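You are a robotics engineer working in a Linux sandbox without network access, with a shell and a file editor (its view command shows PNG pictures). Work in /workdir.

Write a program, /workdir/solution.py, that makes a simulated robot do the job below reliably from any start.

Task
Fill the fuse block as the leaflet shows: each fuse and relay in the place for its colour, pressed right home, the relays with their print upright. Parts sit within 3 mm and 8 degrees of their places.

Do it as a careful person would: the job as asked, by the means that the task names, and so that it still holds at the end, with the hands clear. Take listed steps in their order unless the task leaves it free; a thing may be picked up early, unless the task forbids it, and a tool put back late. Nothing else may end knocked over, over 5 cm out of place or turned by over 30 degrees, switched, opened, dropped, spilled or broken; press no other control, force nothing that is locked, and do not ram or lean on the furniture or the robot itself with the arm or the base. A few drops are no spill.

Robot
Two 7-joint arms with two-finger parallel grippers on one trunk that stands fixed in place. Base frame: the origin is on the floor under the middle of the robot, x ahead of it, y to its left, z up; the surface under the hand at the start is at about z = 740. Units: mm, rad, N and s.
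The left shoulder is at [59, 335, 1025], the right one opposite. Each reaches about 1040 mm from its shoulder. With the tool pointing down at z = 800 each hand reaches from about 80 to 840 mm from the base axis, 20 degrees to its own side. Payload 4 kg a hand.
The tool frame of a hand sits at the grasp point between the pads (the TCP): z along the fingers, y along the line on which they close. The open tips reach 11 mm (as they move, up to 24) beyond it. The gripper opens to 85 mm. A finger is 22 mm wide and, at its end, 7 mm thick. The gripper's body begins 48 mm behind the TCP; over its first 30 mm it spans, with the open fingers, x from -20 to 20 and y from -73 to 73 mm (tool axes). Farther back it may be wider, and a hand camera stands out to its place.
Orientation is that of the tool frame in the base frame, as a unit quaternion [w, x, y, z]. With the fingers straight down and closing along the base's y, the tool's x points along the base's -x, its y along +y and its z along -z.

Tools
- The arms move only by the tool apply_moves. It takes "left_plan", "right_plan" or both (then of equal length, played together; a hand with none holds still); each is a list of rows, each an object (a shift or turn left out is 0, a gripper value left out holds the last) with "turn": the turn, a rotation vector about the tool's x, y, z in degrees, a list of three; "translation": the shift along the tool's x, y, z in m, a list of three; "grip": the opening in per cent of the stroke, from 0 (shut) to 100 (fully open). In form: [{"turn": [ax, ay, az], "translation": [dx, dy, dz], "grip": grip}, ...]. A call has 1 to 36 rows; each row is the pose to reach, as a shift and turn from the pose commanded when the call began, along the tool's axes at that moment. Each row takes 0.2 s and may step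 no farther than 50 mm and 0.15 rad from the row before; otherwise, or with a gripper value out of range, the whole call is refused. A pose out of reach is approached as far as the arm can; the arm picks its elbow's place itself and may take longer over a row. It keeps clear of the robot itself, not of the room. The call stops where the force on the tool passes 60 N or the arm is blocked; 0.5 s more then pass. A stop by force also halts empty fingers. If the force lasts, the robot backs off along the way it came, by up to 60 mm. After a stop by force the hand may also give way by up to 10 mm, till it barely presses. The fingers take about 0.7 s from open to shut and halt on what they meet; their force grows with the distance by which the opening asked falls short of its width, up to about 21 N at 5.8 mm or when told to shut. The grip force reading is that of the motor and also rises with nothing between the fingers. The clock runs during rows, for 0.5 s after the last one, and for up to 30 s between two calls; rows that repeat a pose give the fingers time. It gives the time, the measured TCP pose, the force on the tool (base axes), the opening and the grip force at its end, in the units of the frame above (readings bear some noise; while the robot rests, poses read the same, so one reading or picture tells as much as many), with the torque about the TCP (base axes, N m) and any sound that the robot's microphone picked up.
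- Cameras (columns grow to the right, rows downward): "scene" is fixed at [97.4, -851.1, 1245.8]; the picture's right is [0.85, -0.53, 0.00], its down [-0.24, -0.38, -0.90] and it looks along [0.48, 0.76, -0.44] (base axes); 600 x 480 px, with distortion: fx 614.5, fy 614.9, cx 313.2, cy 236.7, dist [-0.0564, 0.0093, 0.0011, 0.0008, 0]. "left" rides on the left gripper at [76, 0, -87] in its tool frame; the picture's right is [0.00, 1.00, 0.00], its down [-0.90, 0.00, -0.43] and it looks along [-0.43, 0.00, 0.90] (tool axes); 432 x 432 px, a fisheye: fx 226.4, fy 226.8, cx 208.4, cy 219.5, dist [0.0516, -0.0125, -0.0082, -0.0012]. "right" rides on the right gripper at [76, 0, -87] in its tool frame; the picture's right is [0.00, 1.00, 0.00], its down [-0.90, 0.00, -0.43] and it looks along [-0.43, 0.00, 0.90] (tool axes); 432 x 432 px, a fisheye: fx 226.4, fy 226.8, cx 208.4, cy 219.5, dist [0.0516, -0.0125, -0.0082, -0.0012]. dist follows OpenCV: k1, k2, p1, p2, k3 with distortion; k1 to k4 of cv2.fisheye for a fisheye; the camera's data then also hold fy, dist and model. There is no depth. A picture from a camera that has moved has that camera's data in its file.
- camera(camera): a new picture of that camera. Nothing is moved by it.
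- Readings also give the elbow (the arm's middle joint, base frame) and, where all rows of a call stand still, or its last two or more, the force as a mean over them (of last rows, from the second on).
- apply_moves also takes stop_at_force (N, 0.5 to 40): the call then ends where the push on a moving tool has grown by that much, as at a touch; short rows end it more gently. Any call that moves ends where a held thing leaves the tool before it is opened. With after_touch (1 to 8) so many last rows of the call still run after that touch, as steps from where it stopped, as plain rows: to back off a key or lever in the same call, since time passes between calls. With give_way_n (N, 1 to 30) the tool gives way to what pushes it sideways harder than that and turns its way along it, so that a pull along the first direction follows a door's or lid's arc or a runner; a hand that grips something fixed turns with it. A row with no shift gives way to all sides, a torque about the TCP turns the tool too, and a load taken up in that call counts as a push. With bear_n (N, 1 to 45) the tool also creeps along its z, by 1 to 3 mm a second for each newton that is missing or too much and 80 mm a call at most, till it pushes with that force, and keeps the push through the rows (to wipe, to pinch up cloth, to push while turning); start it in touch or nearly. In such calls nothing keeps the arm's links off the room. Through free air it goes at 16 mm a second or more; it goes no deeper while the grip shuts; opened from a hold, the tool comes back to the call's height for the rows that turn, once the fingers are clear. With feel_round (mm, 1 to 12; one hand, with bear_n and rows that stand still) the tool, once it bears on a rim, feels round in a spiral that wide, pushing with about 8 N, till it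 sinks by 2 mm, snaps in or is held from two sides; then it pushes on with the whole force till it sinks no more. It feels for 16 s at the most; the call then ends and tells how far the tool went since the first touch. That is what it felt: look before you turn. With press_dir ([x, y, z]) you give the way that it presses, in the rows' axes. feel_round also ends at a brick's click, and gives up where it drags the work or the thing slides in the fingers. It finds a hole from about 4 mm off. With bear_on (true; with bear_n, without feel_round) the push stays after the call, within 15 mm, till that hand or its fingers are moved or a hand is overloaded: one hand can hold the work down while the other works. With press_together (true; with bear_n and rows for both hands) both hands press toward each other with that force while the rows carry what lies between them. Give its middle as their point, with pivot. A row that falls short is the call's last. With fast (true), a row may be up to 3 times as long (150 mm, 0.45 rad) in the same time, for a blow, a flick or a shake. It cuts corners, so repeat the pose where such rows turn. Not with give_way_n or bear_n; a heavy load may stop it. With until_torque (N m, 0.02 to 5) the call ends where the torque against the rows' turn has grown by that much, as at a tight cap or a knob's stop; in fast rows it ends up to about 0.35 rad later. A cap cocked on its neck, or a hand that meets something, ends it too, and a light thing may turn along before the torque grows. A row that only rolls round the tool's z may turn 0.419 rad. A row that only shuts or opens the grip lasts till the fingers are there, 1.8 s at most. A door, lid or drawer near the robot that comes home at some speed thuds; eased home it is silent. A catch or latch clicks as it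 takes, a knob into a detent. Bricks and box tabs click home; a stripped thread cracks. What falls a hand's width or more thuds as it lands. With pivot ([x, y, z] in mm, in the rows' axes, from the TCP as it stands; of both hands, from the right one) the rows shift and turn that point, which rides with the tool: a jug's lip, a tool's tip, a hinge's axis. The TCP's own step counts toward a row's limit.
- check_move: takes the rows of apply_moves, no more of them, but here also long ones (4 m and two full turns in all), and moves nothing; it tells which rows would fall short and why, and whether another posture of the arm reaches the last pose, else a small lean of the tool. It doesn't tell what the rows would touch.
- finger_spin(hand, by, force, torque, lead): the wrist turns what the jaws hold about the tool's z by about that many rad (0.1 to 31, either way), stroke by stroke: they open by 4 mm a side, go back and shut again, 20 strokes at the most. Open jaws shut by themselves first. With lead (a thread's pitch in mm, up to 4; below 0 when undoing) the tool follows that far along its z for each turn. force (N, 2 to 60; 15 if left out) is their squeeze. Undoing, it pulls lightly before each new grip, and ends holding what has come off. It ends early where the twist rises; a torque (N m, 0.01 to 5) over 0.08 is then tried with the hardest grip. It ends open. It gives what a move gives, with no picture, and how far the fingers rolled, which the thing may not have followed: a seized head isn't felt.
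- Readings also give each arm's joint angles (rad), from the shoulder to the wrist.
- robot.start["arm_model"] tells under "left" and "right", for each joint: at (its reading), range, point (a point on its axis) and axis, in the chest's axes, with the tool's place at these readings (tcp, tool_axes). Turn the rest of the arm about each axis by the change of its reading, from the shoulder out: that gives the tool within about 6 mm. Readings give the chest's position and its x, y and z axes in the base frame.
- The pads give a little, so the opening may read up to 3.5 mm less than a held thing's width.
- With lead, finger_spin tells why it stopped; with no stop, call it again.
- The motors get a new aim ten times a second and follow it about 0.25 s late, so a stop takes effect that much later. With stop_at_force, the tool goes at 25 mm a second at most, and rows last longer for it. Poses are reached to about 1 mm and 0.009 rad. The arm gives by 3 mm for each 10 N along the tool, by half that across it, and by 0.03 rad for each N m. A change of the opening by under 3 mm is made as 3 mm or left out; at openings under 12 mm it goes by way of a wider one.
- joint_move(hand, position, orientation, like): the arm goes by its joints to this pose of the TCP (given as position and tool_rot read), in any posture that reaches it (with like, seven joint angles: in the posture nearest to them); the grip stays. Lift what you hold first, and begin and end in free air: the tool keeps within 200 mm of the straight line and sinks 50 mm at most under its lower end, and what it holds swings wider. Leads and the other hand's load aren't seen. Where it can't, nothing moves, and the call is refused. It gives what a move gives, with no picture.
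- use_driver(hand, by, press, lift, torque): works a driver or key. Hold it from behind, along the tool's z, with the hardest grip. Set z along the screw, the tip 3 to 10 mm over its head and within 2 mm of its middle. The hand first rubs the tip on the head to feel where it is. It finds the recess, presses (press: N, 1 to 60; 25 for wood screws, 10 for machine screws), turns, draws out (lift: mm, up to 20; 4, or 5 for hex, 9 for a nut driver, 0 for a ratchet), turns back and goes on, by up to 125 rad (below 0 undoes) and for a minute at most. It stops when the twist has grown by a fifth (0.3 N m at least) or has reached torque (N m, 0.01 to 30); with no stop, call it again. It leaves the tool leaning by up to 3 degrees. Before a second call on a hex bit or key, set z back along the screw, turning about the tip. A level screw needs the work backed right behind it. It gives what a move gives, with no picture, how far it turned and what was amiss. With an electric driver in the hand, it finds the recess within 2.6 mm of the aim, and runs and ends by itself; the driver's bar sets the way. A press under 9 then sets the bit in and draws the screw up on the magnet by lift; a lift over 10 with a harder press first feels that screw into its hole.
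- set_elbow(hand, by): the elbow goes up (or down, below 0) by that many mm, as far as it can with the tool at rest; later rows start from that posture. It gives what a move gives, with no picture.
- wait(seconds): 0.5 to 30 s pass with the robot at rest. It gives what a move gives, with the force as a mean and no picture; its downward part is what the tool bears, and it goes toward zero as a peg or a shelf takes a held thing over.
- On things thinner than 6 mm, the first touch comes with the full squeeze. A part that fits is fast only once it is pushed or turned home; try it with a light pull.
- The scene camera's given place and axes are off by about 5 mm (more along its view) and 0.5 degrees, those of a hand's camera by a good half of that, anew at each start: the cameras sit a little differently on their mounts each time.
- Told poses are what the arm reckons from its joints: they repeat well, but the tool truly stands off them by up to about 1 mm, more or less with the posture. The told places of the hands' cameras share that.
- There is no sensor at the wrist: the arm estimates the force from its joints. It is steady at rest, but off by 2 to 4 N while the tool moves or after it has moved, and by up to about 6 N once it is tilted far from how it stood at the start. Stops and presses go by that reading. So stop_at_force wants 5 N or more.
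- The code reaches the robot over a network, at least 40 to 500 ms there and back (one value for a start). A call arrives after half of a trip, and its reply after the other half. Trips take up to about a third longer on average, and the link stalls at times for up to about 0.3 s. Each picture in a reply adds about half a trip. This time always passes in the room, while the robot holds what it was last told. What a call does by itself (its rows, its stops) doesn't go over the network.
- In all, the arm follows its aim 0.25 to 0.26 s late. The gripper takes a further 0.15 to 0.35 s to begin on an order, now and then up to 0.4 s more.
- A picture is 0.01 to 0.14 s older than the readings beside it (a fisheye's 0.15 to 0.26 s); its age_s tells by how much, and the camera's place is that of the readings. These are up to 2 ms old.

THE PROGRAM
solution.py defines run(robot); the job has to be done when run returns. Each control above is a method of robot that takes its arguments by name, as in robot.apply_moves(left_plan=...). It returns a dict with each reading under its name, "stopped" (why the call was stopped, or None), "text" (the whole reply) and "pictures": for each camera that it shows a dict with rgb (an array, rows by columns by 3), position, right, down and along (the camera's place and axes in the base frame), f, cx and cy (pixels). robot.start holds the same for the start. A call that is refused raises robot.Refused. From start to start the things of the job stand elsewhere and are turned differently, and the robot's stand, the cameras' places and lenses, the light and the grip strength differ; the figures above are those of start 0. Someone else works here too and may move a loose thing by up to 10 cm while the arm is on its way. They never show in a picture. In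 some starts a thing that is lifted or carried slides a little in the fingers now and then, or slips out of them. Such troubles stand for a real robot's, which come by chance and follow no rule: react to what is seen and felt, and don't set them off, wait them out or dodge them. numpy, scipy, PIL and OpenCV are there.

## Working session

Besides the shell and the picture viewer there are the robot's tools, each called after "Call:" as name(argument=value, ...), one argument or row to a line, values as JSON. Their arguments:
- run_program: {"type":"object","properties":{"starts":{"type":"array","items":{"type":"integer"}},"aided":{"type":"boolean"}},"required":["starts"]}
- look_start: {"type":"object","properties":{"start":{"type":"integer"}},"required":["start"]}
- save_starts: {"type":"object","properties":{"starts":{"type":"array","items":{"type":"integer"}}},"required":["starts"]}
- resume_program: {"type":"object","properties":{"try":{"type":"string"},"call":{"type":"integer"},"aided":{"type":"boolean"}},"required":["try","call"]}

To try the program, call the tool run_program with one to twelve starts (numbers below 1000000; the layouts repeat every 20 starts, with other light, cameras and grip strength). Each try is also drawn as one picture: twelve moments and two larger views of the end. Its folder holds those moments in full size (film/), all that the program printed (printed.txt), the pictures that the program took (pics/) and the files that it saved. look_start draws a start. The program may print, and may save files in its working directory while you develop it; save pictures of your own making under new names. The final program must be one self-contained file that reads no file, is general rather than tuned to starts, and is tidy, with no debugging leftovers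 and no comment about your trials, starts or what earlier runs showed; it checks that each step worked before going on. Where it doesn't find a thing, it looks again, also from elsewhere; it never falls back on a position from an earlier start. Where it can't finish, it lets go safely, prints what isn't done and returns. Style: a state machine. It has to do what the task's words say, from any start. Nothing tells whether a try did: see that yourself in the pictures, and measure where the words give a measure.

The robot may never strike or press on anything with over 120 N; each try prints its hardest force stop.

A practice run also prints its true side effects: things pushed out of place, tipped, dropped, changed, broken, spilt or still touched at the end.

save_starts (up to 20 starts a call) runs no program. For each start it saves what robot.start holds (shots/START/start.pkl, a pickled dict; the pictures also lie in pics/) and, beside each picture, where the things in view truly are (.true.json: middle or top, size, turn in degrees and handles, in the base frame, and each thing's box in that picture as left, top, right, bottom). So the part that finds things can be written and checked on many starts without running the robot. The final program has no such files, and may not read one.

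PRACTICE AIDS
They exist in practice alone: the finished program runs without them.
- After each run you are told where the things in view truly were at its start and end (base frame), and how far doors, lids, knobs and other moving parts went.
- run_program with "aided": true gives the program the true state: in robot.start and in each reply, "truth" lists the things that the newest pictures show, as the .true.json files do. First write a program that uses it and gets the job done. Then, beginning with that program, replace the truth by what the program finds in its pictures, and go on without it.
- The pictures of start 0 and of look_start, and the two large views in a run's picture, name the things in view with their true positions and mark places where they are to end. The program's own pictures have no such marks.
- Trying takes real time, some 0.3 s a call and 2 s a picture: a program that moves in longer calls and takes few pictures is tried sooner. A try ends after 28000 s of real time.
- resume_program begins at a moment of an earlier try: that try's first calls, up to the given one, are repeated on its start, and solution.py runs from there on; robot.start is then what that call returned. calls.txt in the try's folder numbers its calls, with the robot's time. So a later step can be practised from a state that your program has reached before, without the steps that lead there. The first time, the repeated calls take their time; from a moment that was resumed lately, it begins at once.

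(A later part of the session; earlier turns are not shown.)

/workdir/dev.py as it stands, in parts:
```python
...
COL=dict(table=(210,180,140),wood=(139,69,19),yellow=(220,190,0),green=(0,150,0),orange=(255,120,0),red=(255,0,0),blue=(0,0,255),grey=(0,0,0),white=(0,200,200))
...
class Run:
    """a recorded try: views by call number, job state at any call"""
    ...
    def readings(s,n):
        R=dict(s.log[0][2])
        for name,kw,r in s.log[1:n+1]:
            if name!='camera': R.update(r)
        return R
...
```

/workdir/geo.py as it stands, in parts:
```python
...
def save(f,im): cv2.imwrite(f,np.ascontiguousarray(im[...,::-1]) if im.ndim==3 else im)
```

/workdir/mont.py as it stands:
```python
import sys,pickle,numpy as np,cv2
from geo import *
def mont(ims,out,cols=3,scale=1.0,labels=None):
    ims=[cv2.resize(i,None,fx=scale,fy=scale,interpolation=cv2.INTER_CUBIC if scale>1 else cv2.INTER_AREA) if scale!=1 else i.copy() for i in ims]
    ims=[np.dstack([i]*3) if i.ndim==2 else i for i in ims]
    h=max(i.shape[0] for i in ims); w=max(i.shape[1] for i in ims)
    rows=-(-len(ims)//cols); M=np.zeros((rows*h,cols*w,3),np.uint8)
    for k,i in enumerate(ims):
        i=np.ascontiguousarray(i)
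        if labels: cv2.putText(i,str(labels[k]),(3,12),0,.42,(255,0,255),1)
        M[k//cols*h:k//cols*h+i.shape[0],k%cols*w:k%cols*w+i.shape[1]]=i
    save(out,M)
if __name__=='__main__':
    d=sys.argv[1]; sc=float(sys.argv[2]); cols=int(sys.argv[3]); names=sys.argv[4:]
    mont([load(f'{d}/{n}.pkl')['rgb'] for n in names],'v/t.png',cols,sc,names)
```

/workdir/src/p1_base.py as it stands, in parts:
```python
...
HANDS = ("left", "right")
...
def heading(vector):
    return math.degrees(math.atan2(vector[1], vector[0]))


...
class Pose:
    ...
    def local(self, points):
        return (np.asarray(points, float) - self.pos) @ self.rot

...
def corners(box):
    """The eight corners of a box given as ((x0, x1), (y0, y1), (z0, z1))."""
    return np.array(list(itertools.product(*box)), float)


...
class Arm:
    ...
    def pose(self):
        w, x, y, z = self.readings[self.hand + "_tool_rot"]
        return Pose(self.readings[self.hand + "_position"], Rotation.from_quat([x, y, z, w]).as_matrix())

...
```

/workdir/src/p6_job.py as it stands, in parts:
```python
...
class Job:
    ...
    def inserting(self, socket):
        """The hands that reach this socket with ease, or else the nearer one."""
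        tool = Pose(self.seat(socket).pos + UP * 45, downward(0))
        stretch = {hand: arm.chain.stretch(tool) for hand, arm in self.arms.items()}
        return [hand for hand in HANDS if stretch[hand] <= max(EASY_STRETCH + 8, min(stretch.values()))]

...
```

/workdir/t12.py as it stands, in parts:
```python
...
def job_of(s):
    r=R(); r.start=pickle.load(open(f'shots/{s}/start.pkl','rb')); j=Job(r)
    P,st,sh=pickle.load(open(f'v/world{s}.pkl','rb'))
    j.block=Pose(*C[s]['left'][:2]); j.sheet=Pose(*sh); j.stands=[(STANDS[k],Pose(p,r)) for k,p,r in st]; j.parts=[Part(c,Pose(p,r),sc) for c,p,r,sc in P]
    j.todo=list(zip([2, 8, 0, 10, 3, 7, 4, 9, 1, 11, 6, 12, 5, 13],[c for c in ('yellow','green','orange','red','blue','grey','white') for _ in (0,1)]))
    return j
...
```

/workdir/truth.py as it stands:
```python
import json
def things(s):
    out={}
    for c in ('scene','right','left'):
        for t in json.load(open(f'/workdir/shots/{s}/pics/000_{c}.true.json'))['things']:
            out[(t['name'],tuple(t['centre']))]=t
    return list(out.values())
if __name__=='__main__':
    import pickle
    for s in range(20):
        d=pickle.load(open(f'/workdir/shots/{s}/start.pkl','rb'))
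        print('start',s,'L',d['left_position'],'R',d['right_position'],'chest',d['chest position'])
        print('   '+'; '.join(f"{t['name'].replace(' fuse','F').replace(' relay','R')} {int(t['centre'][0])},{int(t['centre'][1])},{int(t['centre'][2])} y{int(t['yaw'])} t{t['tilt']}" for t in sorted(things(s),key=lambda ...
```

View /workdir/start0/pics/000_scene.png

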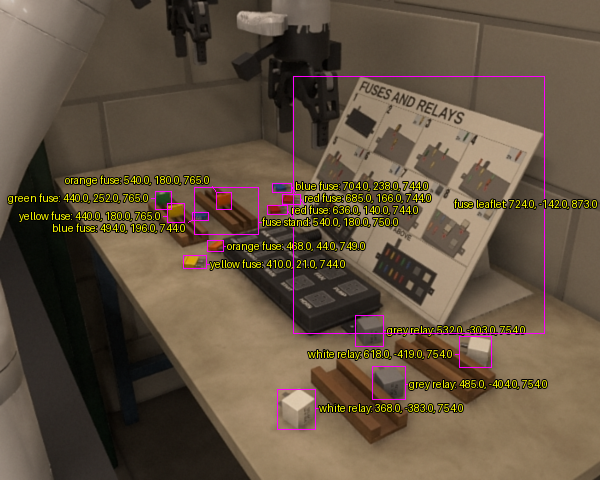

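```bash
cd /workdir && cat t21.py; cat t23.py; cat t12.py; sed -n 1,400p runs/014_start4/notes.txt | cut -c1-200 | sed -n 95,190p
```

```text
from dev import *
rows=[]
for f in sorted(glob.glob('/workdir/runs/014_*'))+['/workdir/runs/012_start9']:
    R=Run(f); rd=dict(R.log[0][2]); arms={h:Arm(None,h,rd) for h in HANDS}
    for n,(name,kw,r) in enumerate(R.log):
        if name=='joint_move':
            a=arms[kw['hand']]; q0=a.angles; q1=np.array(kw['like']); o=arms[OTHER[a.hand]]
            P=[a.chain.forward(q0+(q1-q0)*t)[0] for t in np.linspace(0,1,21)]; X=np.array([p.pos for p in P])
            d=X[-1]-X[0]; u=np.clip((X-X[0])@d/(d@d+1e-9),0,1); dev=np.linalg.norm(X-X[0]-u[:,None]*d,axis=1).max()
            sink=min(X[0,2],X[-1,2])-X[:,2].min(); other=np.linalg.norm(X-o.pose.pos,axis=1).min()
            ref='refused' in r
            rows.append((ref,dev,sink,other,0 if ref else r['time']-rd['time'],np.abs(q1-q0).max(),0 if ref else np.abs(np.array(r[a.hand+'_joint angles'])-q1).max()))
            if ref: print(f[-7:],n,a.hand[0],q0,q1,X[0].round(),X[-1].round(),'dev %.0f sink %.0f other %.0f'%(dev,sink,other))
        if name!='camera' and 'refused' not in r: rd.update(r)
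A=np.array(rows); ok=A[A[:,0]==0]
print(len(A),len(ok)); 
for k,nm in ((1,'dev'),(2,'sink'),(3,'other'),(4,'time'),(6,'qerr')): print(nm,np.percentile(ok[:,k],[0,5,50,90,97,100]))
print(ok[np.argsort(-ok[:,2])[:8]]); print(ok[np.argsort(-ok[:,1])[:8]]); print(ok[np.argsort(-ok[:,6])[:5]])
from dev import *
for f in sorted(glob.glob(f'/workdir/runs/{sys.argv[1]}_*')):
    R=Run(f); print(f[-7:],end=' '); first=True
    for name,n,snap in R.states:
        if name!='insert': continue
        m=next((m for m in range(n+1,min(n+16,len(R.log))) if 'feel_round' in R.log[m][1]),None)
        if m is None or 'snap' not in R.log[m][2].get('heard',''): continue
        j=R.job(n+1); a=j.arms[j.holder.hand]; h=a.hand
        if first:
            print({k:(v.pos,round(heading(v.rot[:,0]),2)) for k,v in j.blocks.items()},{k:v.mount_error for k,v in j.arms.items()}); first=False
        if j.part.kind=='fuse' and j.held.rot[0,0]<0: j.held=j.held*Pose(rot=about('z',180))
        home=j.seat(j.socket,h)*j.held.inverse(); end=Arm(None,h,R.readings(m)).pose
        tr=[t for t in R.log[m][2]['truth'] if j.part.colour in t['name']]; tr=min(tr,key=lambda t:np.linalg.norm(j.seat(j.socket).pos-t['centre'])) if tr else None
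        print('   ',h[0],j.socket,'hd %4.0f'%heading(home.rot[:,0]),'off',end.pos-home.pos,'held',j.held.pos,'tool-true',tr and (end.pos-tr['centre']),'t %.1f'%(R.log[m][2]['time']-R.log[m-1][2]['time']))
from dev import *
C=pickle.load(open('calib.pkl','rb'))
class R: pass
def job_of(s):
    r=R(); r.start=pickle.load(open(f'shots/{s}/start.pkl','rb')); j=Job(r)
    P,st,sh=pickle.load(open(f'v/world{s}.pkl','rb'))
    j.block=Pose(*C[s]['left'][:2]); j.sheet=Pose(*sh); j.stands=[(STANDS[k],Pose(p,r)) for k,p,r in st]; j.parts=[Part(c,Pose(p,r),sc) for c,p,r,sc in P]
    j.todo=list(zip([2, 8, 0, 10, 3, 7, 4, 9, 1, 11, 6, 12, 5, 13],[c for c in ('yellow','green','orange','red','blue','grey','white') for _ in (0,1)]))
    return j
if __name__=='__main__':
  for s in map(int,sys.argv[1:]):
    j=job_of(s); out=[]; t0=time.time()
    while j.todo:
        n=j.choose()
        if n!=j.approach: out.append('NONE '+j.todo[0][1]); j.todo.pop(0); continue
        g=j.grasp; base=USES[g.use]
        out.append(f"{j.part.colour[0]}:{g.use[0]}{g.hand[0]}"+(f'{g.cost-base:.1f}' if g.cost-base>1.2 else '')+(f'{(g.toward.pos-g.tool.pos)[:2].round()}' if g.use=='drag' else ''))
        if g.use=='drag': j.part.pose=j.part.pose.shifted(g.toward.pos-g.tool.pos); continue
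        j.parts.remove(j.part); j.todo.remove((j.socket,j.part.colour)); j.filled[j.socket]=j.part.colour
    print(s,round(time.time()-t0),' '.join(out),flush=True)
   [88] apply r 12 t 162.8 p [683.2, -425.5, 850.1] F [1.1, 1.2, 0.3] op 0.0 q [-0.19, 0.94, -0.08, 1.01, 0.08, 1.19, 0.35] 
   [89] camera right
   [90] apply r 3 t 164.2 p [735.9, -411.6, 842.0] F [0.6, -0.2, 0.5] op 0.0 q [-0.14, 1.09, -0.07, 0.69, 0.07, 1.36, 0.34] 
   [91] camera right
drag t164.2 n91 grey s6 at [ 735.8 -411.8  754.3] pins [-10.  -2.   0.] sc 1.08 drag right cost 12.2 op 0.0 h 13
   [92] apply r 2 t 168.0 p [735.9, -411.8, 827.5] F [0.6, 0.0, -0.3] op 0.0 q [-0.14, 1.11, -0.07, 0.7, 0.07, 1.33, 0.33] 
   [93] apply r 11 stop_at_force t 171.0 p [735.8, -411.7, 791.6] F [1.3, 0.4, 1.0] op 0.0 q [-0.14, 1.14, -0.07, 0.75, 0.07, 1.25, 0.33] stopped in row 11 (right hand): the force on the tool changed 
   [94] apply r 9 bear_n t 173.4 p [745.5, -425.2, 791.5] F [-0.9, 1.9, 10.1] op 0.0 q [-0.16, 1.18, -0.07, 0.67, 0.07, 1.29, 0.35] 
   [95] apply r 4 t 174.8 p [743.4, -426.4, 837.8] F [1.0, 1.2, 1.0] op 0.0 q [-0.16, 1.13, -0.07, 0.62, 0.07, 1.39, 0.35] 
   [96] apply r 2 t 175.7 p [743.8, -424.9, 846.8] F [1.1, -0.8, -0.6] op 0.0 q [-0.16, 1.13, -0.07, 0.6, 0.07, 1.41, 0.35] 
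choose t175.7 n96 
approach t175.7 n96 grey s6 at [ 743.6 -425.8  754.3] pins [-10.  -2.   0.] sc 1.08 shift right cost 6.4 op 40.0 h 13
   [97] apply r 9 t 178.9 p [684.1, -439.7, 831.5] F [1.0, 0.4, 0.3] op 40.0 q [-0.21, 0.96, -0.08, 1.01, 0.07, 1.17, 0.38] 
   [98] camera right
   [99] apply r 3 t 180.2 p [737.3, -426.0, 823.5] F [-0.6, -0.4, 0.3] op 40.0 q [-0.17, 1.12, -0.07, 0.69, 0.06, 1.33, 0.36] 
   [100] camera right
pick t180.2 n100 grey s6 at [ 742.7 -425.5  754.3] pins [-10.  -2.   0.] sc 1.42 shift right cost 6.4 op 40.0 h 13
   [101] apply r 2 t 181.7 p [737.2, -426.5, 818.7] F [0.7, 0.3, -0.5] op 40.0 q [-0.17, 1.13, -0.07, 0.7, 0.06, 1.32, 0.35] 
   [102] apply r 12 stop_at_force t 184.8 p [736.9, -426.4, 773.0] F [-0.2, -0.3, 2.5] op 40.0 q [-0.17, 1.18, -0.07, 0.74, 0.06, 1.23, 0.35] 
   [103] apply r 1 t 186.2 p [736.7, -426.4, 774.6] F [-0.2, -0.4, 2.0] op 27.9 q [-0.17, 1.17, -0.07, 0.74, 0.06, 1.23, 0.35] 
   [104] apply r 4 t 187.5 p [736.9, -426.8, 819.5] F [0.1, 0.5, -1.6] op 27.9 q [-0.17, 1.13, -0.07, 0.7, 0.06, 1.32, 0.35] 
lay_down t187.5 n104 grey s6 at [ 742.7 -425.5  754.3] pins [-10.  -2.   0.] sc 1.42 held [ 5.8  0.  18.7] [-57.   0.  -0.]
   [105] apply r 7 t 189.7 p [641.8, -426.0, 900.5] F [1.0, 0.5, -1.8] op 27.9 q [-0.21, 0.79, -0.08, 1.15, 0.06, 1.2, 0.36] 
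   [106] joint r 0 t 197.1 p [444.9, -130.6, 900.8] F [1.9, -0.4, -1.0] op 27.9 q [0.44, 0.46, -0.05, 1.77, 0.02, 0.91, 2.64] 
   [107] apply r 4 t 198.4 p [444.7, -130.7, 797.5] F [0.7, -0.5, -0.2] op 27.9 q [0.43, 0.64, -0.06, 1.88, 0.05, 0.62, 2.62] 
   [108] apply r 7 stop_at_force t 200.4 p [444.8, -130.4, 774.3] F [0.0, 0.1, 1.9] op 27.9 q [0.43, 0.69, -0.06, 1.89, 0.06, 0.56, 2.61] 
   [109] apply r 1 t 201.6 p [444.8, -130.5, 773.1] F [-0.2, 0.0, 0.6] op 36.8 q [0.43, 0.69, -0.06, 1.89, 0.07, 0.56, 2.61] 
   [110] apply r 3 t 202.7 p [444.5, -130.1, 823.7] F [-0.1, -0.2, -1.6] op 36.8 q [0.45, 0.59, -0.04, 1.86, 0.03, 0.69, 2.64] 
choose t202.7 n110 
approach t202.7 n110 grey s6 at [ 439.  -130.3  755.7] pins [10. -0. -0.] sc 1.42 pass left cost 1.3 op 40.0 h -0
   [111] apply r 3 t 204.6 p [444.7, -131.1, 900.7] F [0.9, -0.1, -1.9] op 36.8 q [0.42, 0.46, -0.07, 1.77, 0.04, 0.91, 2.64] 
   [112] joint r 0 t 220.6 p [449.6, -530.6, 900.5] F [1.6, 1.8, -0.5] op 36.8 q [-0.45, 0.46, 0.03, 1.76, -0.02, 0.91, -2.64] 
   [113] apply r 2 t 221.5 p [449.3, -530.4, 899.7] F [1.4, 1.3, 0.3] op 36.8 q [-0.45, 0.46, 0.04, 1.77, -0.02, 0.91, -2.64] 
   [114] apply l 15 t 225.1 p [389.5, -130.0, 832.6] F [0.1, -1.1, -0.9] op 40.0 q [0.92, 0.81, -0.04, 1.35, 0.04, 0.99, -0.97] 
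   [115] camera left
   [116] apply l 3 t 226.5 p [445.1, -130.0, 824.6] F [1.7, -0.6, -0.2] op 40.0 q [0.85, 0.89, -0.04, 1.2, 0.04, 1.05, -0.89] 
   [117] camera left
pick t226.5 n117 grey s6 at [ 439.4 -131.   754.3] pins [10. -0.  0.] sc 1.65 pass left cost 1.3 op 40.0 h -0
   [118] apply l 2 t 228.0 p [445.3, -131.3, 818.8] F [1.0, -0.5, -1.1] op 40.0 q [0.85, 0.9, -0.04, 1.2, 0.04, 1.04, -0.89] 
   [119] apply l 12 stop_at_force t 231.0 p [445.3, -131.3, 773.1] F [-0.1, 0.1, -0.2] op 40.0 q [0.85, 0.96, -0.04, 1.23, 0.04, 0.95, -0.89] 
   [120] apply l 1 t 232.3 p [445.4, -131.6, 774.2] F [0.4, -1.9, -0.7] op 27.9 q [0.85, 0.96, -0.04, 1.23, 0.04, 0.95, -0.89] 
   [121] apply l 4 t 233.7 p [445.7, -131.2, 818.2] F [1.1, -2.3, -1.6] op 27.9 q [0.85, 0.9, -0.04, 1.2, 0.04, 1.04, -0.89] 
hand_over t233.7 n121 grey s6 at [ 439.4 -131.   754.3] pins [10. -0.  0.] sc 1.65 held [-5.9 -0.  18.8] [57. -0. -0.]
   [122] joint r 0 t 245.9 p [438.8, -310.8, 900.6] F [-1.1, 0.2, -3.0] op 36.8 q [-0.67, 1.14, -0.02, 1.7, -0.93, 1.74, 1.31] 
   [123] apply r 3 t 247.1 p [439.4, -310.5, 850.1] F [-0.1, 0.3, 0.3] op 42.0 q [-0.66, 1.26, -0.01, 1.64, -0.93, 1.72, 1.37] 
   [124] apply l 4 t 248.4 p [445.1, -130.7, 900.4] F [2.0, -1.0, -1.5] op 27.9 q [0.85, 0.81, -0.04, 1.1, 0.03, 1.23, -0.89] 
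   [125] joint l 0 t 253.6 p [438.0, -114.5, 900.1] F [1.7, -1.9, -1.5] op 27.9 q [0.88, 0.77, 0.03, 1.19, -0.03, 1.19, -2.42] 
   [126] apply l 2 t 254.6 p [439.3, -114.6, 868.6] F [0.0, 0.0, -0.1] op 27.9 q [0.88, 0.8, 0.04, 1.23, -0.03, 1.11, -2.41] 
   [127] apply r 4 t 255.9 p [438.8, -195.5, 850.1] F [1.0, -0.3, -0.2] op 42.0 q [-0.51, 1.24, -0.1, 1.84, -1.09, 1.51, 1.47] 
   [128] camera right
   [129] camera left
   [130] apply r 2 t 257.5 p [439.1, -164.9, 843.5] F [0.0, -1.5, -0.6] op 41.6 q [-0.48, 1.3, -0.15, 1.85, -1.14, 1.49, 1.51] 
   [131] apply r 7 stop_at_force t 259.5 p [439.3, -138.3, 844.7] F [0.4, -1.1, -1.7] op 41.6 q [-0.44, 1.3, -0.18, 1.88, -1.18, 1.45, 1.54] 
   [132] apply r 1 t 261.2 p [439.0, -138.8, 844.7] F [1.1, -0.3, -2.1] op 28.3 q [-0.44, 1.3, -0.18, 1.88, -1.18, 1.45, 1.54] 
   [133] apply l 1 t 262.3 p [439.3, -114.6, 868.9] F [0.2, -0.2, 0.9] op 36.8 q [0.88, 0.8, 0.04, 1.23, -0.03, 1.11, -2.41] 
   [134] apply l 3 t 263.5 p [438.9, -114.8, 904.0] F [0.9, -0.4, 1.6] op 36.8 q [0.88, 0.76, 0.04, 1.18, -0.03, 1.2, -2.41] 
inspect t263.5 n134 grey s6 at [ 439.4 -131.   754.3] pins [10. -0.  0.] sc 1.65 held [-0.1  0.  18.4] [-0.  0. 57.]
   [135] camera left
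   [136] apply l 3 t 264.8 p [438.9, -74.1, 879.4] F [0.3, -0.5, 0.5] op 36.8 q [0.84, 0.72, 0.04, 1.35, -0.03, 1.07, -2.36] 
   [137] camera left
roll 180 0.2775072385056926
insert t264.8 n137 grey s6 at [ 439.4 -131.   754.3] pins [10. -0.  0.] sc 1.65 held [-0.1  0.  18.4] [-0.  0. 57.]
   [138] apply l 11 t 268.2 p [448.2, 289.6, 899.3] F [0.3, 1.0, -0.1] op 36.8 q [0.17, 0.37, 0.09, 1.92, -0.05, 0.85, -1.62] 
   [139] apply r 3 t 269.4 p [439.4, -138.8, 900.0] F [-1.0, 0.3, -3.6] op 28.3 q [-0.44, 1.16, -0.19, 1.95, -1.2, 1.47, 1.48] 
   [140] joint r 0 t 275.7 p [551.7, -229.5, 900.9] F [-1.2, 0.5, -1.0] op 28.3 q [0.21, 0.59, 0.01, 1.53, -0.0, 1.02, -0.2] 
   [141] apply r 3 t 276.9 p [551.3, -229.6, 847.6] F [1.6, -0.8, 0.0] op 28.3 q [0.21, 0.66, 0.01, 1.6, -0.01, 0.88, -0.2] 
   [142] camera right
   [143] apply r 3 t 278.2 p [551.6, -229.4, 821.8] F [-0.1, 0.9, 0.2] op 28.3 q [0.21, 0.7, 0.01, 1.62, -0.01, 0.82, -0.2] 
   [144] apply r 3 bear_n t 288.0 p [550.2, -228.8, 806.5] F [1.4, -0.3, 0.5] op 27.9 q [0.22, 0.73, 0.02, 1.63, 0.0, 0.79, -0.2] stopped in row 3 (right hand): it sank and bears again, or is held fro
   [145] apply r 1 t 289.1 p [550.2, -228.8, 806.5] F [1.1, -0.1, 0.3] op 36.8 q [0.22, 0.73, 0.02, 1.63, 0.0, 0.79, -0.2] 
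   [146] apply r 4 t 290.5 p [551.0, -228.8, 861.4] F [1.7, 0.3, 0.2] op 36.8 q [0.22, 0.64, 0.02, 1.58, 0.0, 0.93, -0.2] 
verify t290.5 n146 grey s6 at [ 439.4 -131.   754.3] pins [10. -0.  0.] sc 1.65
   [147] camera right
choose t290.5 n147 
approach t290.5 n147 grey s12 at [ 445.8 -423.3  754.3] pins [  0. -10.  -0.] sc 1.27 drag right cost 12.3 op 0.0 h 2
   [148] apply r 9 t 293.7 p [391.0, -425.9, 850.7] F [1.0, 0.0, 0.6] op 0.0 q [-0.28, 0.39, 0.01, 2.12, -0.01, 0.63, 0.33] 
   [149] camera right
   [150] apply r 3 t 295.1 p [446.3, -423.3, 842.6] F [-0.9, 1.0, -0.7] op 0.0 q [-0.23, 0.49, 0.01, 1.96, -0.01, 0.69, 0.29] 
   [151] camera right
drag t295.1 n151 grey s12 at [ 445.7 -423.6  754.3] pins [  0. -10.   0.] sc 1.70 drag right cost 12.3 op 0.0 h 2
   [152] apply r 2 t 297.2 p [446.4, -424.4, 827.4] F [-0.3, 0.1, 0.2] op 0.0 q [-0.24, 0.52, 0.01, 1.98, -0.01, 0.64, 0.29] 
   [153] apply r 11 stop_at_force t 300.1 p [446.0, -424.0, 791.9] F [0.6, -0.2, 1.8] op 0.0 q [-0.24, 0.6, 0.01, 2.01, -0.01, 0.54, 0.29] stopped in row 11 (right hand): the force on the tool changed
   [154] apply r 11 bear_n t 302.9 p [426.9, -412.3, 791.9] F [1.8, 0.3, 10.6] op 0.0 q [-0.22, 0.57, 0.01, 2.08, -0.01, 0.49, 0.27] 
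   [155] apply r 4 t 304.2 p [425.4, -411.8, 842.5] F [-0.4, 0.7, 0.3] op 0.0 q [-0.22, 0.46, 0.01, 2.04, -0.01, 0.65, 0.27] 
   [156] apply r 2 t 305.2 p [425.2, -411.7, 846.8] F [0.4, -0.4, -1.4] op 0.0 q [-0.22, 0.45, 0.01, 2.04, -0.01, 0.66, 0.27] 
choose t305.2 n156 
approach t305.2 n156 grey s12 at [ 424.9 -411.6  754.3] pins [  0. -10.   0.] sc 1.70 shift right cost 6.3 op 40.0 h -88
   [157] apply r 3 t 306.4 p [425.3, -411.7, 900.4] F [-0.8, 1.2, -1.6] op 0.0 q [-0.21, 0.34, 0.01, 1.96, -0.0, 0.83, 0.27] 
   [158] joint r 0 t 312.1 p [422.7, -362.9, 900.0] F [0.8, -1.3, 0.6] op 0.0 q [-0.05, 0.32, 0.05, 2.0, -0.02, 0.82, -1.41] 
   [159] apply r 3 t 313.2 p [422.6, -362.5, 831.2] F [-0.4, 0.6, 0.2] op 40.0 q [-0.08, 0.46, 0.02, 2.09, -0.01, 0.59, -1.42] 
   [160] camera right
   [161] apply r 3 t 314.6 p [424.6, -417.9, 823.1] F [0.3, 2.5, -0.6] op 40.0 q [-0.23, 0.5, 0.02, 2.06, -0.02, 0.58, -1.27] 
   [162] camera right
pick t314.6 n162 grey s12 at [ 426.1 -411.1  754.3] pins [  0. -10.  -0.] sc 1.68 shift right cost 6.3 op 40.0 h -88
   [163] apply r 2 t 316.1 p [425.6, -417.1, 818.2] F [0.1, 2.5, 1.2] op 40.0 q [-0.22, 0.51, 0.02, 2.06, -0.02, 0.57, -1.28] 
   [164] apply r 12 stop_at_force t 319.1 p [425.9, -416.9, 773.3] F [1.4, -0.2, 0.5] op 40.0 q [-0.22, 0.62, 0.02, 2.09, -0.03, 0.43, -1.27] 
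```

```bash
cd /workdir && export OMP_NUM_THREADS=1 OPENBLAS_NUM_THREADS=1; python3 t21.py; grep -h -E "left the tool" runs/01[234]_*/notes.txt | cut -c1-140; grep -l "left the tool" runs/01[234]_*/notes.txt; grep -h REFUSED runs/014_*/notes.txt | cut -c1-330 | sort | uniq | head -5
```

```text
_start0 193 r [-0.5   1.13 -0.2   2.12 -1.17  1.36  1.59] [ 0.3   0.63 -0.    1.46  0.    1.06 -0.29] [ 388. -138.  900.] [ 559. -176.  900.] dev 91 sink 83 other 423
start19 143 l [-0.43  1.14 -0.25  2.15 -1.27  1.32  1.63] [ 0.55  0.77 -0.    1.18  0.    1.19  2.59] [388.  99. 901.] [558.  24. 900.] dev 92 sink 91 other 388
start19 181 l [-0.25  1.11 -0.02  2.15 -1.33  1.52  1.68] [ 0.55  0.77 -0.    1.18 -0.    1.19  2.59] [389.  99. 900.] [557.  24. 900.] dev 82 sink 82 other 388
start19 218 r [ 0.23  1.11 -0.02  2.15 -1.8   1.58  1.7 ] [ 0.67  0.73 -0.    1.27 -0.    1.15 -0.67] [389.  61. 900.] [501.  25. 900.] dev 123 sink 61 other 416
_start2 192 l [-0.13  1.14 -0.25  2.18 -1.59  1.34  1.74] [ 0.74  0.81 -0.    1.11  0.    1.22  2.4 ] [389.  -2. 899.] [501. -77. 900.] dev 100 sink 79 other 369
_start2 196 l [-0.39  1.67 -1.14  2.53 -2.81  1.13  2.51] [ 0.82  0.55 -0.    1.61  0.    0.98 -0.82] [416. -21. 900.] [388. -21. 900.] dev 249 sink 65 other 316
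_start6 99 r [ 0.5   0.14  0.01  2.26 -0.    0.74 -1.06] [-0.07  1.15  0.    2.33 -1.51  1.55  1.91] [ 300. -202.  901.] [339. -39. 900.] dev 160 sink 35 other 503
_start7 117 l [-0.24  1.13 -0.23  2.02 -1.42  1.37  1.53] [ 0.69  0.91 -0.    0.89 -0.    1.34  2.45] [439.  49. 899.] [550. -80. 900.] dev 96 sink 81 other 316
_start7 134 l [-0.1   1.1  -0.03  2.02 -1.48  1.54  1.55] [ 0.69  0.92 -0.    0.89 -0.01  1.35  2.45] [440.  49. 901.] [546. -80. 900.] dev 98 sink 73 other 315
_start7 211 l [-0.24  1.13 -0.22  2.02 -1.42  1.37  1.53] [ 0.63  0.82 -0.    1.08  0.    1.24  2.52] [439.  49. 900.] [550. -26. 900.] dev 92 sink 78 other 368
_start8 327 l [ 0.16  0.38  0.08  1.92 -0.04  0.85 -1.63] [-0.13  1.1   0.    2.02 -1.44  1.57  1.55] [450. 289. 899.] [439.  70. 900.] dev 120 sink 50 other 117
_start9 158 r [-0.03  1.07 -0.15  1.88 -1.56  1.36  1.37] [ 0.66  1.06 -0.    0.57  0.    1.51 -0.66] [487.  11. 901.] [601.  87. 901.] dev 82 sink 66 other 349
379 367
dev [  0.01   0.57  48.53  98.45 117.93 297.48]
sink [  0.     0.     0.    74.1   83.98 122.33]
other [ 62.63 194.   414.1  655.66 780.09 866.89]
time [ 1.5  2.8  6.6 12.4 15.8 16. ]
qerr [0.   0.   0.02 0.04 0.06 1.14]
[[  0.   133.09 122.33 422.53   7.5    2.22   0.01]
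 [  0.    96.02  95.16 339.66   9.     1.27   0.04]
 [  0.    98.44  94.29 340.07   9.     1.62   0.01]
 [  0.    93.49  92.67 359.92   8.9    2.6    0.02]
 [  0.   100.28  90.73 308.1    9.4    2.71   0.02]
 [  0.    91.38  90.37 388.54   8.8    1.61   0.06]
 [  0.    87.52  87.4  361.59   7.8    2.11   0.01]
 [  0.    87.79  86.64 357.06   7.6    2.22   0.01]]
[[  0.   297.48   0.   409.84   8.1    2.52   0.03]
 [  0.   171.42  68.5  326.82   9.2    2.69   0.02]
 [  0.   158.21  58.3  408.47   8.7    2.47   0.03]
 [  0.   144.51  56.72 410.76   8.6    2.35   0.02]
 [  0.   133.09 122.33 422.53   7.5    2.22   0.01]
 [  0.   127.13  39.9  511.15   7.7    2.11   0.02]
 [  0.   126.75  47.86 553.69  10.5    3.35   0.03]
 [  0.   126.13  58.06 419.32   8.2    2.29   0.01]]
[[  0.    20.71   0.   202.41   7.2    3.52   1.14]
 [  0.    30.5    0.   410.07  11.     3.56   0.07]
 [  0.    42.16   0.   419.68   7.7    2.44   0.07]
 [  0.    28.46   0.   494.72  11.7    3.81   0.07]
 [  0.    89.09  85.66 339.58   8.1    1.48   0.07]]
   [163] joint l 0 t 298.2 p [495.8, 360.8, 900.6] F [1.1, 0.4, 2.0] op 0.0 q [-0.05, 0.47, 0.03, 1.76, -0.02, 0.93, -2.27] stopped (left ha
TROUBLE the left arm was stopped: stopped (left hand): the held thing left the tool; the commanded pose is now the measured one
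   [97] apply l 4 t 180.6 p [314.2, 205.5, 809.9] F [1.6, -0.1, 1.0] op 0.0 q [0.13, 0.44, -0.2, 2.33, -0.16, 0.42, -1.83] stopped in row 3 
TROUBLE the left arm was stopped: stopped in row 3 (left hand): the held thing left the tool; the commanded pose is now the measured one
   [398] apply r 2 t 748.1 p [387.5, -179.9, 849.7] F [3.9, 2.7, 0.7] op 21.6 q [-0.56, 1.25, -0.13, 2.0, -1.06, 1.41, 1.61] stopped in row 
   [440] joint l 0 t 873.3 p [401.1, 63.5, 902.3] F [-1.7, 0.4, 0.4] op 0.0 q [0.67, 0.45, 0.01, 1.77, -0.01, 0.92, -1.24] stopped (left han
runs/012_start1/notes.txt
runs/012_start5/notes.txt
runs/014_start0/notes.txt
runs/014_start2/notes.txt
   [117] REFUSED joint_move it found no way there; nothing moved
   [134] REFUSED joint_move it found no way there; nothing moved
   [143] REFUSED joint_move it found no way there; nothing moved
   [181] REFUSED joint_move it found no way there; nothing moved
   [192] REFUSED joint_move it found no way there; nothing moved
```

```bash
cd /workdir && export OMP_NUM_THREADS=1 OPENBLAS_NUM_THREADS=1; cat > t24.py <<'E'
from t12 import *
# map of all things in the block frame, all 20 layouts
im=np.full((620,1300,3),255,'uint8')
f=lambda p:(int(650-p[1]),int(310-p[0]))
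for s in range(20):
    j=job_of(s)
    for m,p in j.stands:
        c=j.block.local(p(corners(m.body)))[[0,2,6,4]]
        cv2.polylines(im,[np.array([f(x) for x in c])],True,(160,100,40),1)
    for p in j.parts:
        c=j.block.local(p.pose.pos); cv2.circle(im,f(c),5 if p.pose.pos[2]>760 else 3,COL[p.colour],-1 if p.pose.pos[2]>760 else 1)
    c=j.block.local(j.sheet([[0,-210,0],[0,210,0]])); cv2.line(im,f(c[0]),f(c[1]),(128,128,128),1)
    print(s,j.block.pos.round(),round(heading(j.block.rot[:,0]),1),[ (h,j.arms[h].chain.shoulder.round()) for h in HANDS][0], [''.join(h[0] for h in j.inserting(n)) for n in range(14)])
cv2.rectangle(im,f((-64,-140)),f((56,140)),(0,0,0),2)
for x in range(-300,301,100): cv2.line(im,f((x,-650)),f((x,650)),(220,220,220),1)
for y in range(-600,601,100): cv2.line(im,f((-310,y)),f((310,y)),(220,220,220),1)
cv2.line(im,f((-240,-650)),f((-240,650)),(255,0,0),1)
Image.fromarray(im).save('v/t.png')
E
python3 t24.py
```

```text
0 [ 528. -119.  774.] -0.2 ('left', array([  59.,  335., 1025.])) ['lr', 'lr', 'lr', 'lr', 'lr', 'lr', 'r', 'lr', 'lr', 'lr', 'lr', 'lr', 'r', 'r']
1 [530. -20. 774.] 0.1 ('left', array([  63.,  334., 1025.])) ['lr', 'lr', 'lr', 'lr', 'lr', 'lr', 'lr', 'lr', 'lr', 'lr', 'lr', 'lr', 'lr', 'lr']
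2 [529. -21. 774.] -0.2 ('left', array([  63.,  334., 1025.])) ['lr', 'lr', 'lr', 'lr', 'lr', 'lr', 'lr', 'lr', 'lr', 'lr', 'lr', 'lr', 'lr', 'lr']
3 [529. -71. 774.] -0.1 ('left', array([  60.,  335., 1025.])) ['lr', 'lr', 'lr', 'lr', 'lr', 'lr', 'lr', 'lr', 'lr', 'lr', 'lr', 'lr', 'lr', 'r']
4 [ 579. -120.  774.] -0.1 ('left', array([  57.,  334., 1025.])) ['lr', 'lr', 'lr', 'lr', 'lr', 'r', 'r', 'lr', 'lr', 'lr', 'r', 'r', 'r', 'r']
5 [480. -19. 774.] 0.1 ('left', array([  56.,  334., 1025.])) ['lr', 'lr', 'lr', 'lr', 'lr', 'lr', 'lr', 'lr', 'lr', 'lr', 'lr', 'lr', 'lr', 'lr']
6 [479. -20. 774.] -0.0 ('left', array([  61.,  335., 1025.])) ['lr', 'lr', 'lr', 'lr', 'lr', 'lr', 'lr', 'lr', 'lr', 'lr', 'lr', 'lr', 'lr', 'lr']
7 [580.  30. 774.] -0.2 ('left', array([  60.,  335., 1025.])) ['lr', 'lr', 'lr', 'lr', 'lr', 'lr', 'lr', 'l', 'l', 'lr', 'lr', 'lr', 'lr', 'lr']
8 [ 580. -120.  774.] 0.0 ('left', array([  63.,  335., 1025.])) ['lr', 'lr', 'lr', 'lr', 'lr', 'r', 'r', 'lr', 'lr', 'lr', 'lr', 'r', 'r', 'r']
9 [629.  31. 774.] -0.1 ('left', array([  61.,  335., 1025.])) ['l', 'l', 'lr', 'lr', 'lr', 'lr', 'lr', 'l', 'l', 'l', 'l', 'lr', 'lr', 'r']
10 [579. -70. 774.] 0.0 ('left', array([  57.,  335., 1025.])) ['lr', 'lr', 'lr', 'lr', 'lr', 'lr', 'r', 'lr', 'lr', 'lr', 'lr', 'lr', 'r', 'r']
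11 [530. -21. 774.] -0.1 ('left', array([  63.,  335., 1025.])) ['lr', 'lr', 'lr', 'lr', 'lr', 'lr', 'lr', 'lr', 'lr', 'lr', 'lr', 'lr', 'lr', 'lr']
12 [ 580. -119.  774.] -0.1 ('left', array([  57.,  334., 1025.])) ['lr', 'lr', 'lr', 'lr', 'lr', 'r', 'r', 'lr', 'lr', 'lr', 'lr', 'r', 'r', 'r']
13 [579.  81. 774.] 0.0 ('left', array([  59.,  335., 1025.])) ['l', 'lr', 'lr', 'lr', 'lr', 'lr', 'lr', 'l', 'l', 'l', 'l', 'lr', 'lr', 'lr']
14 [479.  81. 774.] 0.2 ('left', array([  59.,  336., 1025.])) ['lr', 'lr', 'lr', 'lr', 'lr', 'lr', 'lr', 'lr', 'lr', 'lr', 'lr', 'lr', 'lr', 'lr']
15 [479.  31. 774.] 0.0 ('left', array([  60.,  335., 1025.])) ['lr', 'lr', 'lr', 'lr', 'lr', 'lr', 'lr', 'lr', 'lr', 'lr', 'lr', 'lr', 'lr', 'lr']
16 [578. -70. 774.] -0.1 ('left', array([  64.,  327., 1025.])) ['lr', 'lr', 'lr', 'lr', 'lr', 'lr', 'r', 'lr', 'lr', 'lr', 'lr', 'lr', 'r', 'r']
17 [529. -70. 774.] 0.0 ('left', array([  65.,  327., 1025.])) ['lr', 'lr', 'lr', 'lr', 'lr', 'lr', 'lr', 'lr', 'lr', 'lr', 'lr', 'lr', 'lr', 'r']
18 [ 530. -120.  774.] -0.0 ('left', array([  57.,  334., 1025.])) ['lr', 'lr', 'lr', 'lr', 'lr', 'lr', 'r', 'lr', 'lr', 'lr', 'lr', 'lr', 'r', 'r']
19 [528.  79. 774.] -0.0 ('left', array([  62.,  335., 1025.])) ['lr', 'lr', 'lr', 'lr', 'lr', 'lr', 'lr', 'l', 'l', 'lr', 'lr', 'lr', 'lr', 'lr']
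```

View /workdir/v/t.png

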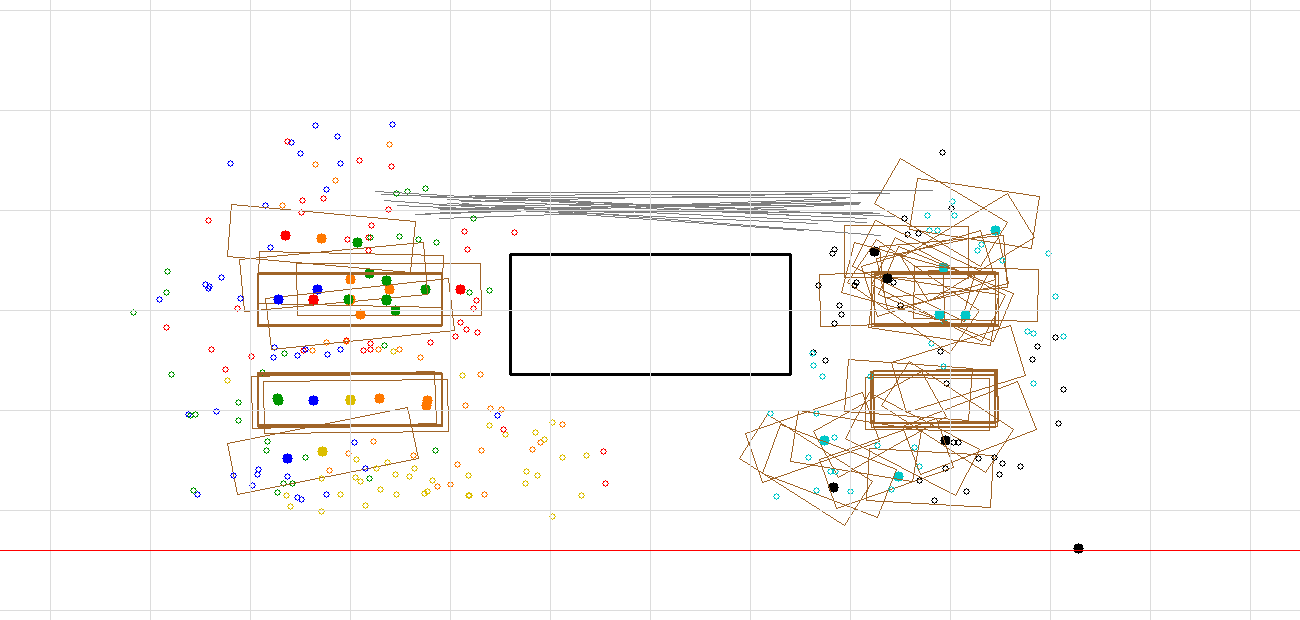

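```bash
cd /workdir && export OMP_NUM_THREADS=1 OPENBLAS_NUM_THREADS=1; cat > t25.py <<'E'
from dev import *
for f,n in (('012_start1',163),('014_start2',440)):
    R=Run(f); name,kw,r=R.log[n]; h=kw['hand']; q0=np.array(R.readings(n-1)[h+'_joint angles']); q1=np.array(kw['like']); q=np.array(r[h+'_joint angles'])
    t=(q-q0)@(q1-q0)/((q1-q0)@(q1-q0)); print(q0,q1,t,q-q0-t*(q1-q0),r['time']-R.readings(n-1)['time'])
print(R.log[0][2]['arm_model']['left']['range'])
E
python3 t25.py; python3 t23.py 014 | cut -c1-190
```

```text
[-0.34  0.44  0.04  1.8  -0.02  0.9  -2.23] [ 0.8   0.54  0.    1.63 -0.    0.98 -2.37] 0.2552124904899171 [-0.    0.   -0.   -0.    0.    0.01 -0.  ] 1.8999999999999773
[0.36 0.26 0.01 2.09 0.   0.79 1.15] [ 0.81  0.54  0.    1.63 -0.    0.98 -2.37] 0.6779374982066495 [ 0.01  0.    0.01 -0.   -0.01  0.    0.  ] 7.199999999999932
[[-3.05433, 3.05433], [-2.19911, 2.19911], [-3.05433, 3.05433], [0.03491, 2.53073], [-3.05433, 3.05433], [-2.04204, 2.04204], [-3.05433, 3.05433]]
_start0 {'right': (array([ 529.37, -120.6 ,  774.25]), 0.36), 'left': (array([ 527.63, -119.31,  774.25]), -0.02)} {'left': array([ 2.04,  2.67,  3.63,  0.24,  0.35, -0.37]), 'right': array(
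    r 6 hd    0 off [-1.44  1.08  5.34] held [ 0.29  0.   18.62] tool-true [-0.7  0.3 28.8] t 4.9
    r 12 hd    0 off [-0.94  0.62  1.5 ] held [-0.01  0.   18.45] tool-true [-0.2  0.2 24.8] t 3.4
    r 13 hd    0 off [-1.46  0.72  1.62] held [ 0.07  0.   18.93] tool-true [-0.5  0.3 25.4] t 5.0
    l 5 hd  180 off [ 0.95 -0.6   0.45] held [ 0.37  0.   19.1 ] tool-true [-0.1  0.1 25.4] t 4.0
    l 2 hd   -0 off [ 0.19 -0.8   2.47] held [ 0.28  0.   19.39] tool-true [-1.4 -0.1 28.3] t 3.4
    r 8 hd    0 off [0.32 0.62 0.41] held [ 0.4   0.   19.94] tool-true [-0.3  0.2 26.8] t 3.7
    l 0 hd   -0 off [ 0.21 -1.1   1.9 ] held [ 0.02  0.   19.25] tool-true [-1.1 -0.4 27.6] t 3.7
start19 {'right': (array([530.16,  80.67, 774.35]), -0.09), 'left': (array([528.65,  79.62, 774.35]), 0.02)} {'left': array([-0.63,  0.94,  0.69, -0.1 , -0.02, -0.21]), 'right': array([-1.68
    r 6 hd   -0 off [-0.18 -0.42 -0.37] held [-0.09  0.   18.62] tool-true [ 0.9  0.3 23.2] t 3.9
    r 5 hd   -0 off [-0.11 -0.42  1.42] held [ 0.1   0.   18.43] tool-true [ 0.9  0.3 24.8] t 3.9
    l 13 hd -180 off [ 0.26  0.57 -0.68] held [-0.37  0.   19.14] tool-true [-0.5  0.2 23.4] t 4.5
    l 8 hd    0 off [ 0.24  0.17 -0.57] held [-0.22 -0.   19.82] tool-true [ 0.1 -0.2 25.8] t 3.7
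    r 2 hd   -0 off [-1.01 -0.42  0.8 ] held [ 0.33  0.   19.15] tool-true [-0.1  0.3 26.5] t 4.7
    r 0 hd   -0 off [-1.42 -0.42  0.67] held [-0.18  0.   19.58] tool-true [ 0.1  0.3 26.8] t 4.8
    r 10 hd   -0 off [-0.97 -0.12 -0.14] held [ 0.18  0.   19.69] tool-true [ 0.1  0.5 26.1] t 3.6
_start2 {'right': (array([528.94, -18.62, 773.95]), -0.1), 'left': (array([529.1 , -21.2 , 773.95]), -0.06)} {'left': array([-1.72,  0.9 , -4.85, -0.01,  0.01,  0.18]), 'right': array([ 2.07
    r 6 hd   90 off [ 0.35 -1.63  0.48] held [ 0.02  0.   18.88] tool-true [ 0.1 -0.2 24.9] t 5.2
    l 12 hd  180 off [-1.2   1.23  2.13] held [ 0.21  0.   18.12] tool-true [-1.   0.  24.8] t 5.5
    r 5 hd  180 off [ 0.89 -1.13  0.5 ] held [-0.37  0.   19.15] tool-true [ 0.4  0.3 24.2] t 4.8
    l 13 hd  180 off [-0.61  0.43  4.47] held [ 0.27  0.   18.99] tool-true [-0.3 -0.8 28. ] t 5.2
    r 2 hd   -0 off [-0.39 -1.23 -0.05] held [ 0.05  0.   19.41] tool-true [-0.3  0.2 25.5] t 4.6
    r 8 hd   -0 off [-1.01 -1.33  0.74] held [-0.12  0.   19.91] tool-true [-0.8  0.  26.8] t 4.6
    l 0 hd   -0 off [0.69 1.17 1.82] held [ 0.26  0.   19.63] tool-true [ 0.7  0.  26.6] t 6.6
    r 10 hd   -0 off [ 0.15 -0.63  0.64] held [ 0.32  0.   19.01] tool-true [-0.2  0.7 25.8] t 3.5
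    l 3 hd   -0 off [0.45 1.07 0.57] held [ 0.28 -0.   19.28] tool-true [ 0.3 -0.1 26. ] t 7.8
_start3 {'right': (array([529.65, -67.54, 774.85]), 0.25), 'left': (array([529.36, -70.8 , 774.85]), -0.1)} {'left': array([ 0.59,  1.47, -2.81,  0.08,  0.31,  0.07]), 'right': array([-0.34,
    l 6 hd  180 off [-0.01  0.25  2.78] held [-0.33  0.   14.68] tool-true [-0.3 -0.5 22.9] t 4.0
    l 12 hd  180 off [-0.28  0.05  2.5 ] held [-0.2   0.   16.06] tool-true [-0.3 -0.8 24. ] t 4.0
    r 13 hd    0 off [-3.4  -1.18  2.25] held [ 0.03  0.   18.4 ] tool-true [-2.3  1.4 26.1] t 7.8
    l 5 hd  180 off [-1.16  0.45  0.86] held [ 0.   0.  18.6] tool-true [-0.9 -0.3 24.9] t 4.1
    r 2 hd    0 off [-3.28 -1.63  0.79] held [-0.06  0.   19.97] tool-true [-2.9  0.7 26.8] t 8.3
    r 8 hd    0 off [-3.15 -2.68  0.11] held [ 0.29  0.   19.15] tool-true [-3.2 -0.1 25.3] t 8.4
    l 0 hd   -0 off [-0.23  0.35 -0.39] held [ 0.29  0.   19.64] tool-true [ 0.  -0.4 26.3] t 3.6
    r 10 hd    0 off [-2.69 -2.48 -0.9 ] held [-0.37  0.   19.65] tool-true [-1.8  0.1 25.8] t 9.1
    r 3 hd    0 off [-2.41 -1.23 -1.01] held [ 0.    0.   19.36] tool-true [-1.9  1.1 25.4] t 5.2
_start4 {'right': (array([ 580.56, -119.78,  774.35]), 0.02), 'left': (array([ 578.82, -120.35,  774.35]), 0.09)} {'left': array([ 0.92,  3.27, -0.73, -0.16, -0.22, -0.18]), 'right': array([
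    r 6 hd    0 off [-1.47  1.    1.17] held [-0.09  0.   18.39] tool-true [ 0.2  0.2 24.5] t 9.8
    r 12 hd    0 off [-1.45  0.07  2.06] held [ 0.23  0.   18.99] tool-true [-0.1  0.3 26. ] t 5.6
    r 5 hd    0 off [-1.56 -0.5   1.5 ] held [-0.03  0.   18.55] tool-true [ 0.  -0.3 25. ] t 7.7
    r 13 hd    0 off [-1.36 -0.83  0.97] held [-0.12  0.   18.89] tool-true [ 0.4 -0.6 24.8] t 7.8
    l 2 hd    0 off [ 0.35 -0.1  -0.91] held [-0.14  0.   19.26] tool-true [ 0.2 -0.5 24.9] t 3.5
    r 8 hd    0 off [-1.35  0.17  2.42] held [ 0.42  0.   19.24] tool-true [-0.3  0.4 28.2] t 3.5
    r 0 hd    0 off [-1.2   0.1  -1.11] held [-0.04  0.   19.66] tool-true [ 0.3  0.3 25.1] t 3.7
    r 10 hd    0 off [-1.41  0.37 -0.01] held [ 0.09  0.   19.67] tool-true [ 0.1  0.6 26.2] t 4.0
_start6 {'right': (array([479.89, -18.88, 774.45]), -0.09), 'left': (array([478.71, -20.11, 774.45]), -0.02)} {'left': array([ 1.18, -0.55,  3.93, -0.28,  0.16, -0.21]), 'right': array([2.94
    r 6 hd   -0 off [-1.25 -0.77 -1.25] held [-0.02  0.   18.8 ] tool-true [-0.5  0.4 22.6] t 5.5
    l 12 hd  180 off [-0.74  0.32 -0.9 ] held [ 0.15  0.   18.96] tool-true [-0.9  0.2 23.1] t 4.4
    l 5 hd  180 off [-0.44  0.2   0.28] held [ 0.26  0.   18.87] tool-true [-0.5  0.1 24.2] t 4.2
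    l 13 hd  180 off [-0.8   0.42 -0.56] held [ 0.46  0.   18.91] tool-true [-0.7  0.3 23.4] t 4.4
    l 2 hd   -0 off [ 2.3  -0.1   6.11] held [ 0.12  0.   19.85] tool-true [ 1.9 -0.2 32.6] t 8.7
    r 8 hd   -0 off [-0.85 -0.58  0.67] held [ 0.7   0.   19.29] tool-true [-0.5  0.5 26.6] t 3.7
    r 0 hd   -0 off [-0.1  -0.57  0.08] held [ 0.9   0.   19.17] tool-true [ 0.1  0.6 25.9] t 3.5
_start7 {'right': (array([577.47,  31.68, 774.25]), 0.14), 'left': (array([579.48,  30.07, 774.25]), -0.12)} {'left': array([ 1.42, -2.01, -2.2 ,  0.03, -0.01,  0.27]), 'right': array([ 1.  
    l 6 hd  180 off [ 1.27 -0.44  2.2 ] held [-5.07  0.   19.06] tool-true [-3.2 -0.3 26.2] t 3.2
    l 12 hd  180 off [ 1.25 -0.21  2.06] held [-1.24  0.   14.48] tool-true [ 0.6 -0.2 21.4] t 4.0
    l 5 hd  180 off [ 0.37 -0.13  0.53] held [-0.23  0.   18.82] tool-true [ 0.5  0.  24.2] t 4.0
    l 13 hd  180 off [0.28 0.09 0.53] held [ 0.07  0.   18.92] tool-true [ 0.6  0.1 24.3] t 4.1
    l 8 hd   -0 off [-0.83 -0.21  1.36] held [-0.37 -0.   19.69] tool-true [ 0.2 -0.2 27.5] t 3.6
    r 2 hd    0 off [0.92 0.09 0.51] held [ 0.25  0.   19.45] tool-true [-1.   1.7 26.4] t 3.6
    r 0 hd    0 off [ 0.72 -0.11  1.4 ] held [ 0.23  0.   19.46] tool-true [-1.3  1.5 27.3] t 3.5
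    r 10 hd    0 off [ 0.85 -0.85  0.1 ] held [-0.24  0.   19.76] tool-true [-0.5  0.9 26.3] t 4.6
_start8 {'right': (array([ 577.61, -118.84,  773.85]), -0.02), 'left': (array([ 579.39, -120.49,  773.85]), -0.01)} {'left': array([-0.69, -0.19,  1.85,  0.03,  0.15, -0.04]), 'right': array
    r 6 hd   -0 off [ 1.61 -0.67 -0.04] held [ 0.23  0.   18.79] tool-true [ 0.   0.5 23.2] t 4.4
    r 12 hd   -0 off [ 1.08 -0.05  0.88] held [-0.    0.   18.47] tool-true [-0.3  1.1 23.8] t 4.0
    r 5 hd   -0 off [-0.15 -0.57  0.69] held [-0.14  0.   18.17] tool-true [-1.4  0.6 23.3] t 3.7
    r 13 hd   -0 off [ 0.96 -0.15 -0.21] held [-0.19  0.   19.26] tool-true [-0.2  1.  23.5] t 4.1
    r 2 hd   -0 off [ 0.95 -0.37 -0.44] held [ 0.05  0.   19.89] tool-true [-0.5  0.8 25.5] t 3.6
    l 8 hd   -0 off [-0.72 -0.21  0.36] held [ 0.32 -0.   19.3 ] tool-true [-0.6 -0.7 25.7] t 3.5
    l 0 hd   -0 off [0.87 0.08 0.89] held [ 0.03  0.   19.37] tool-true [ 1.3 -0.4 26.3] t 3.5
    r 10 hd   -0 off [ 0.68 -0.95  1.4 ] held [ 0.25  0.   19.65] tool-true [-0.9  0.2 27.1] t 4.6
    r 3 hd   -0 off [ 0.96 -0.17  1.01] held [ 0.28  0.   19.65] tool-true [-0.7  1.  26.7] t 3.6
```

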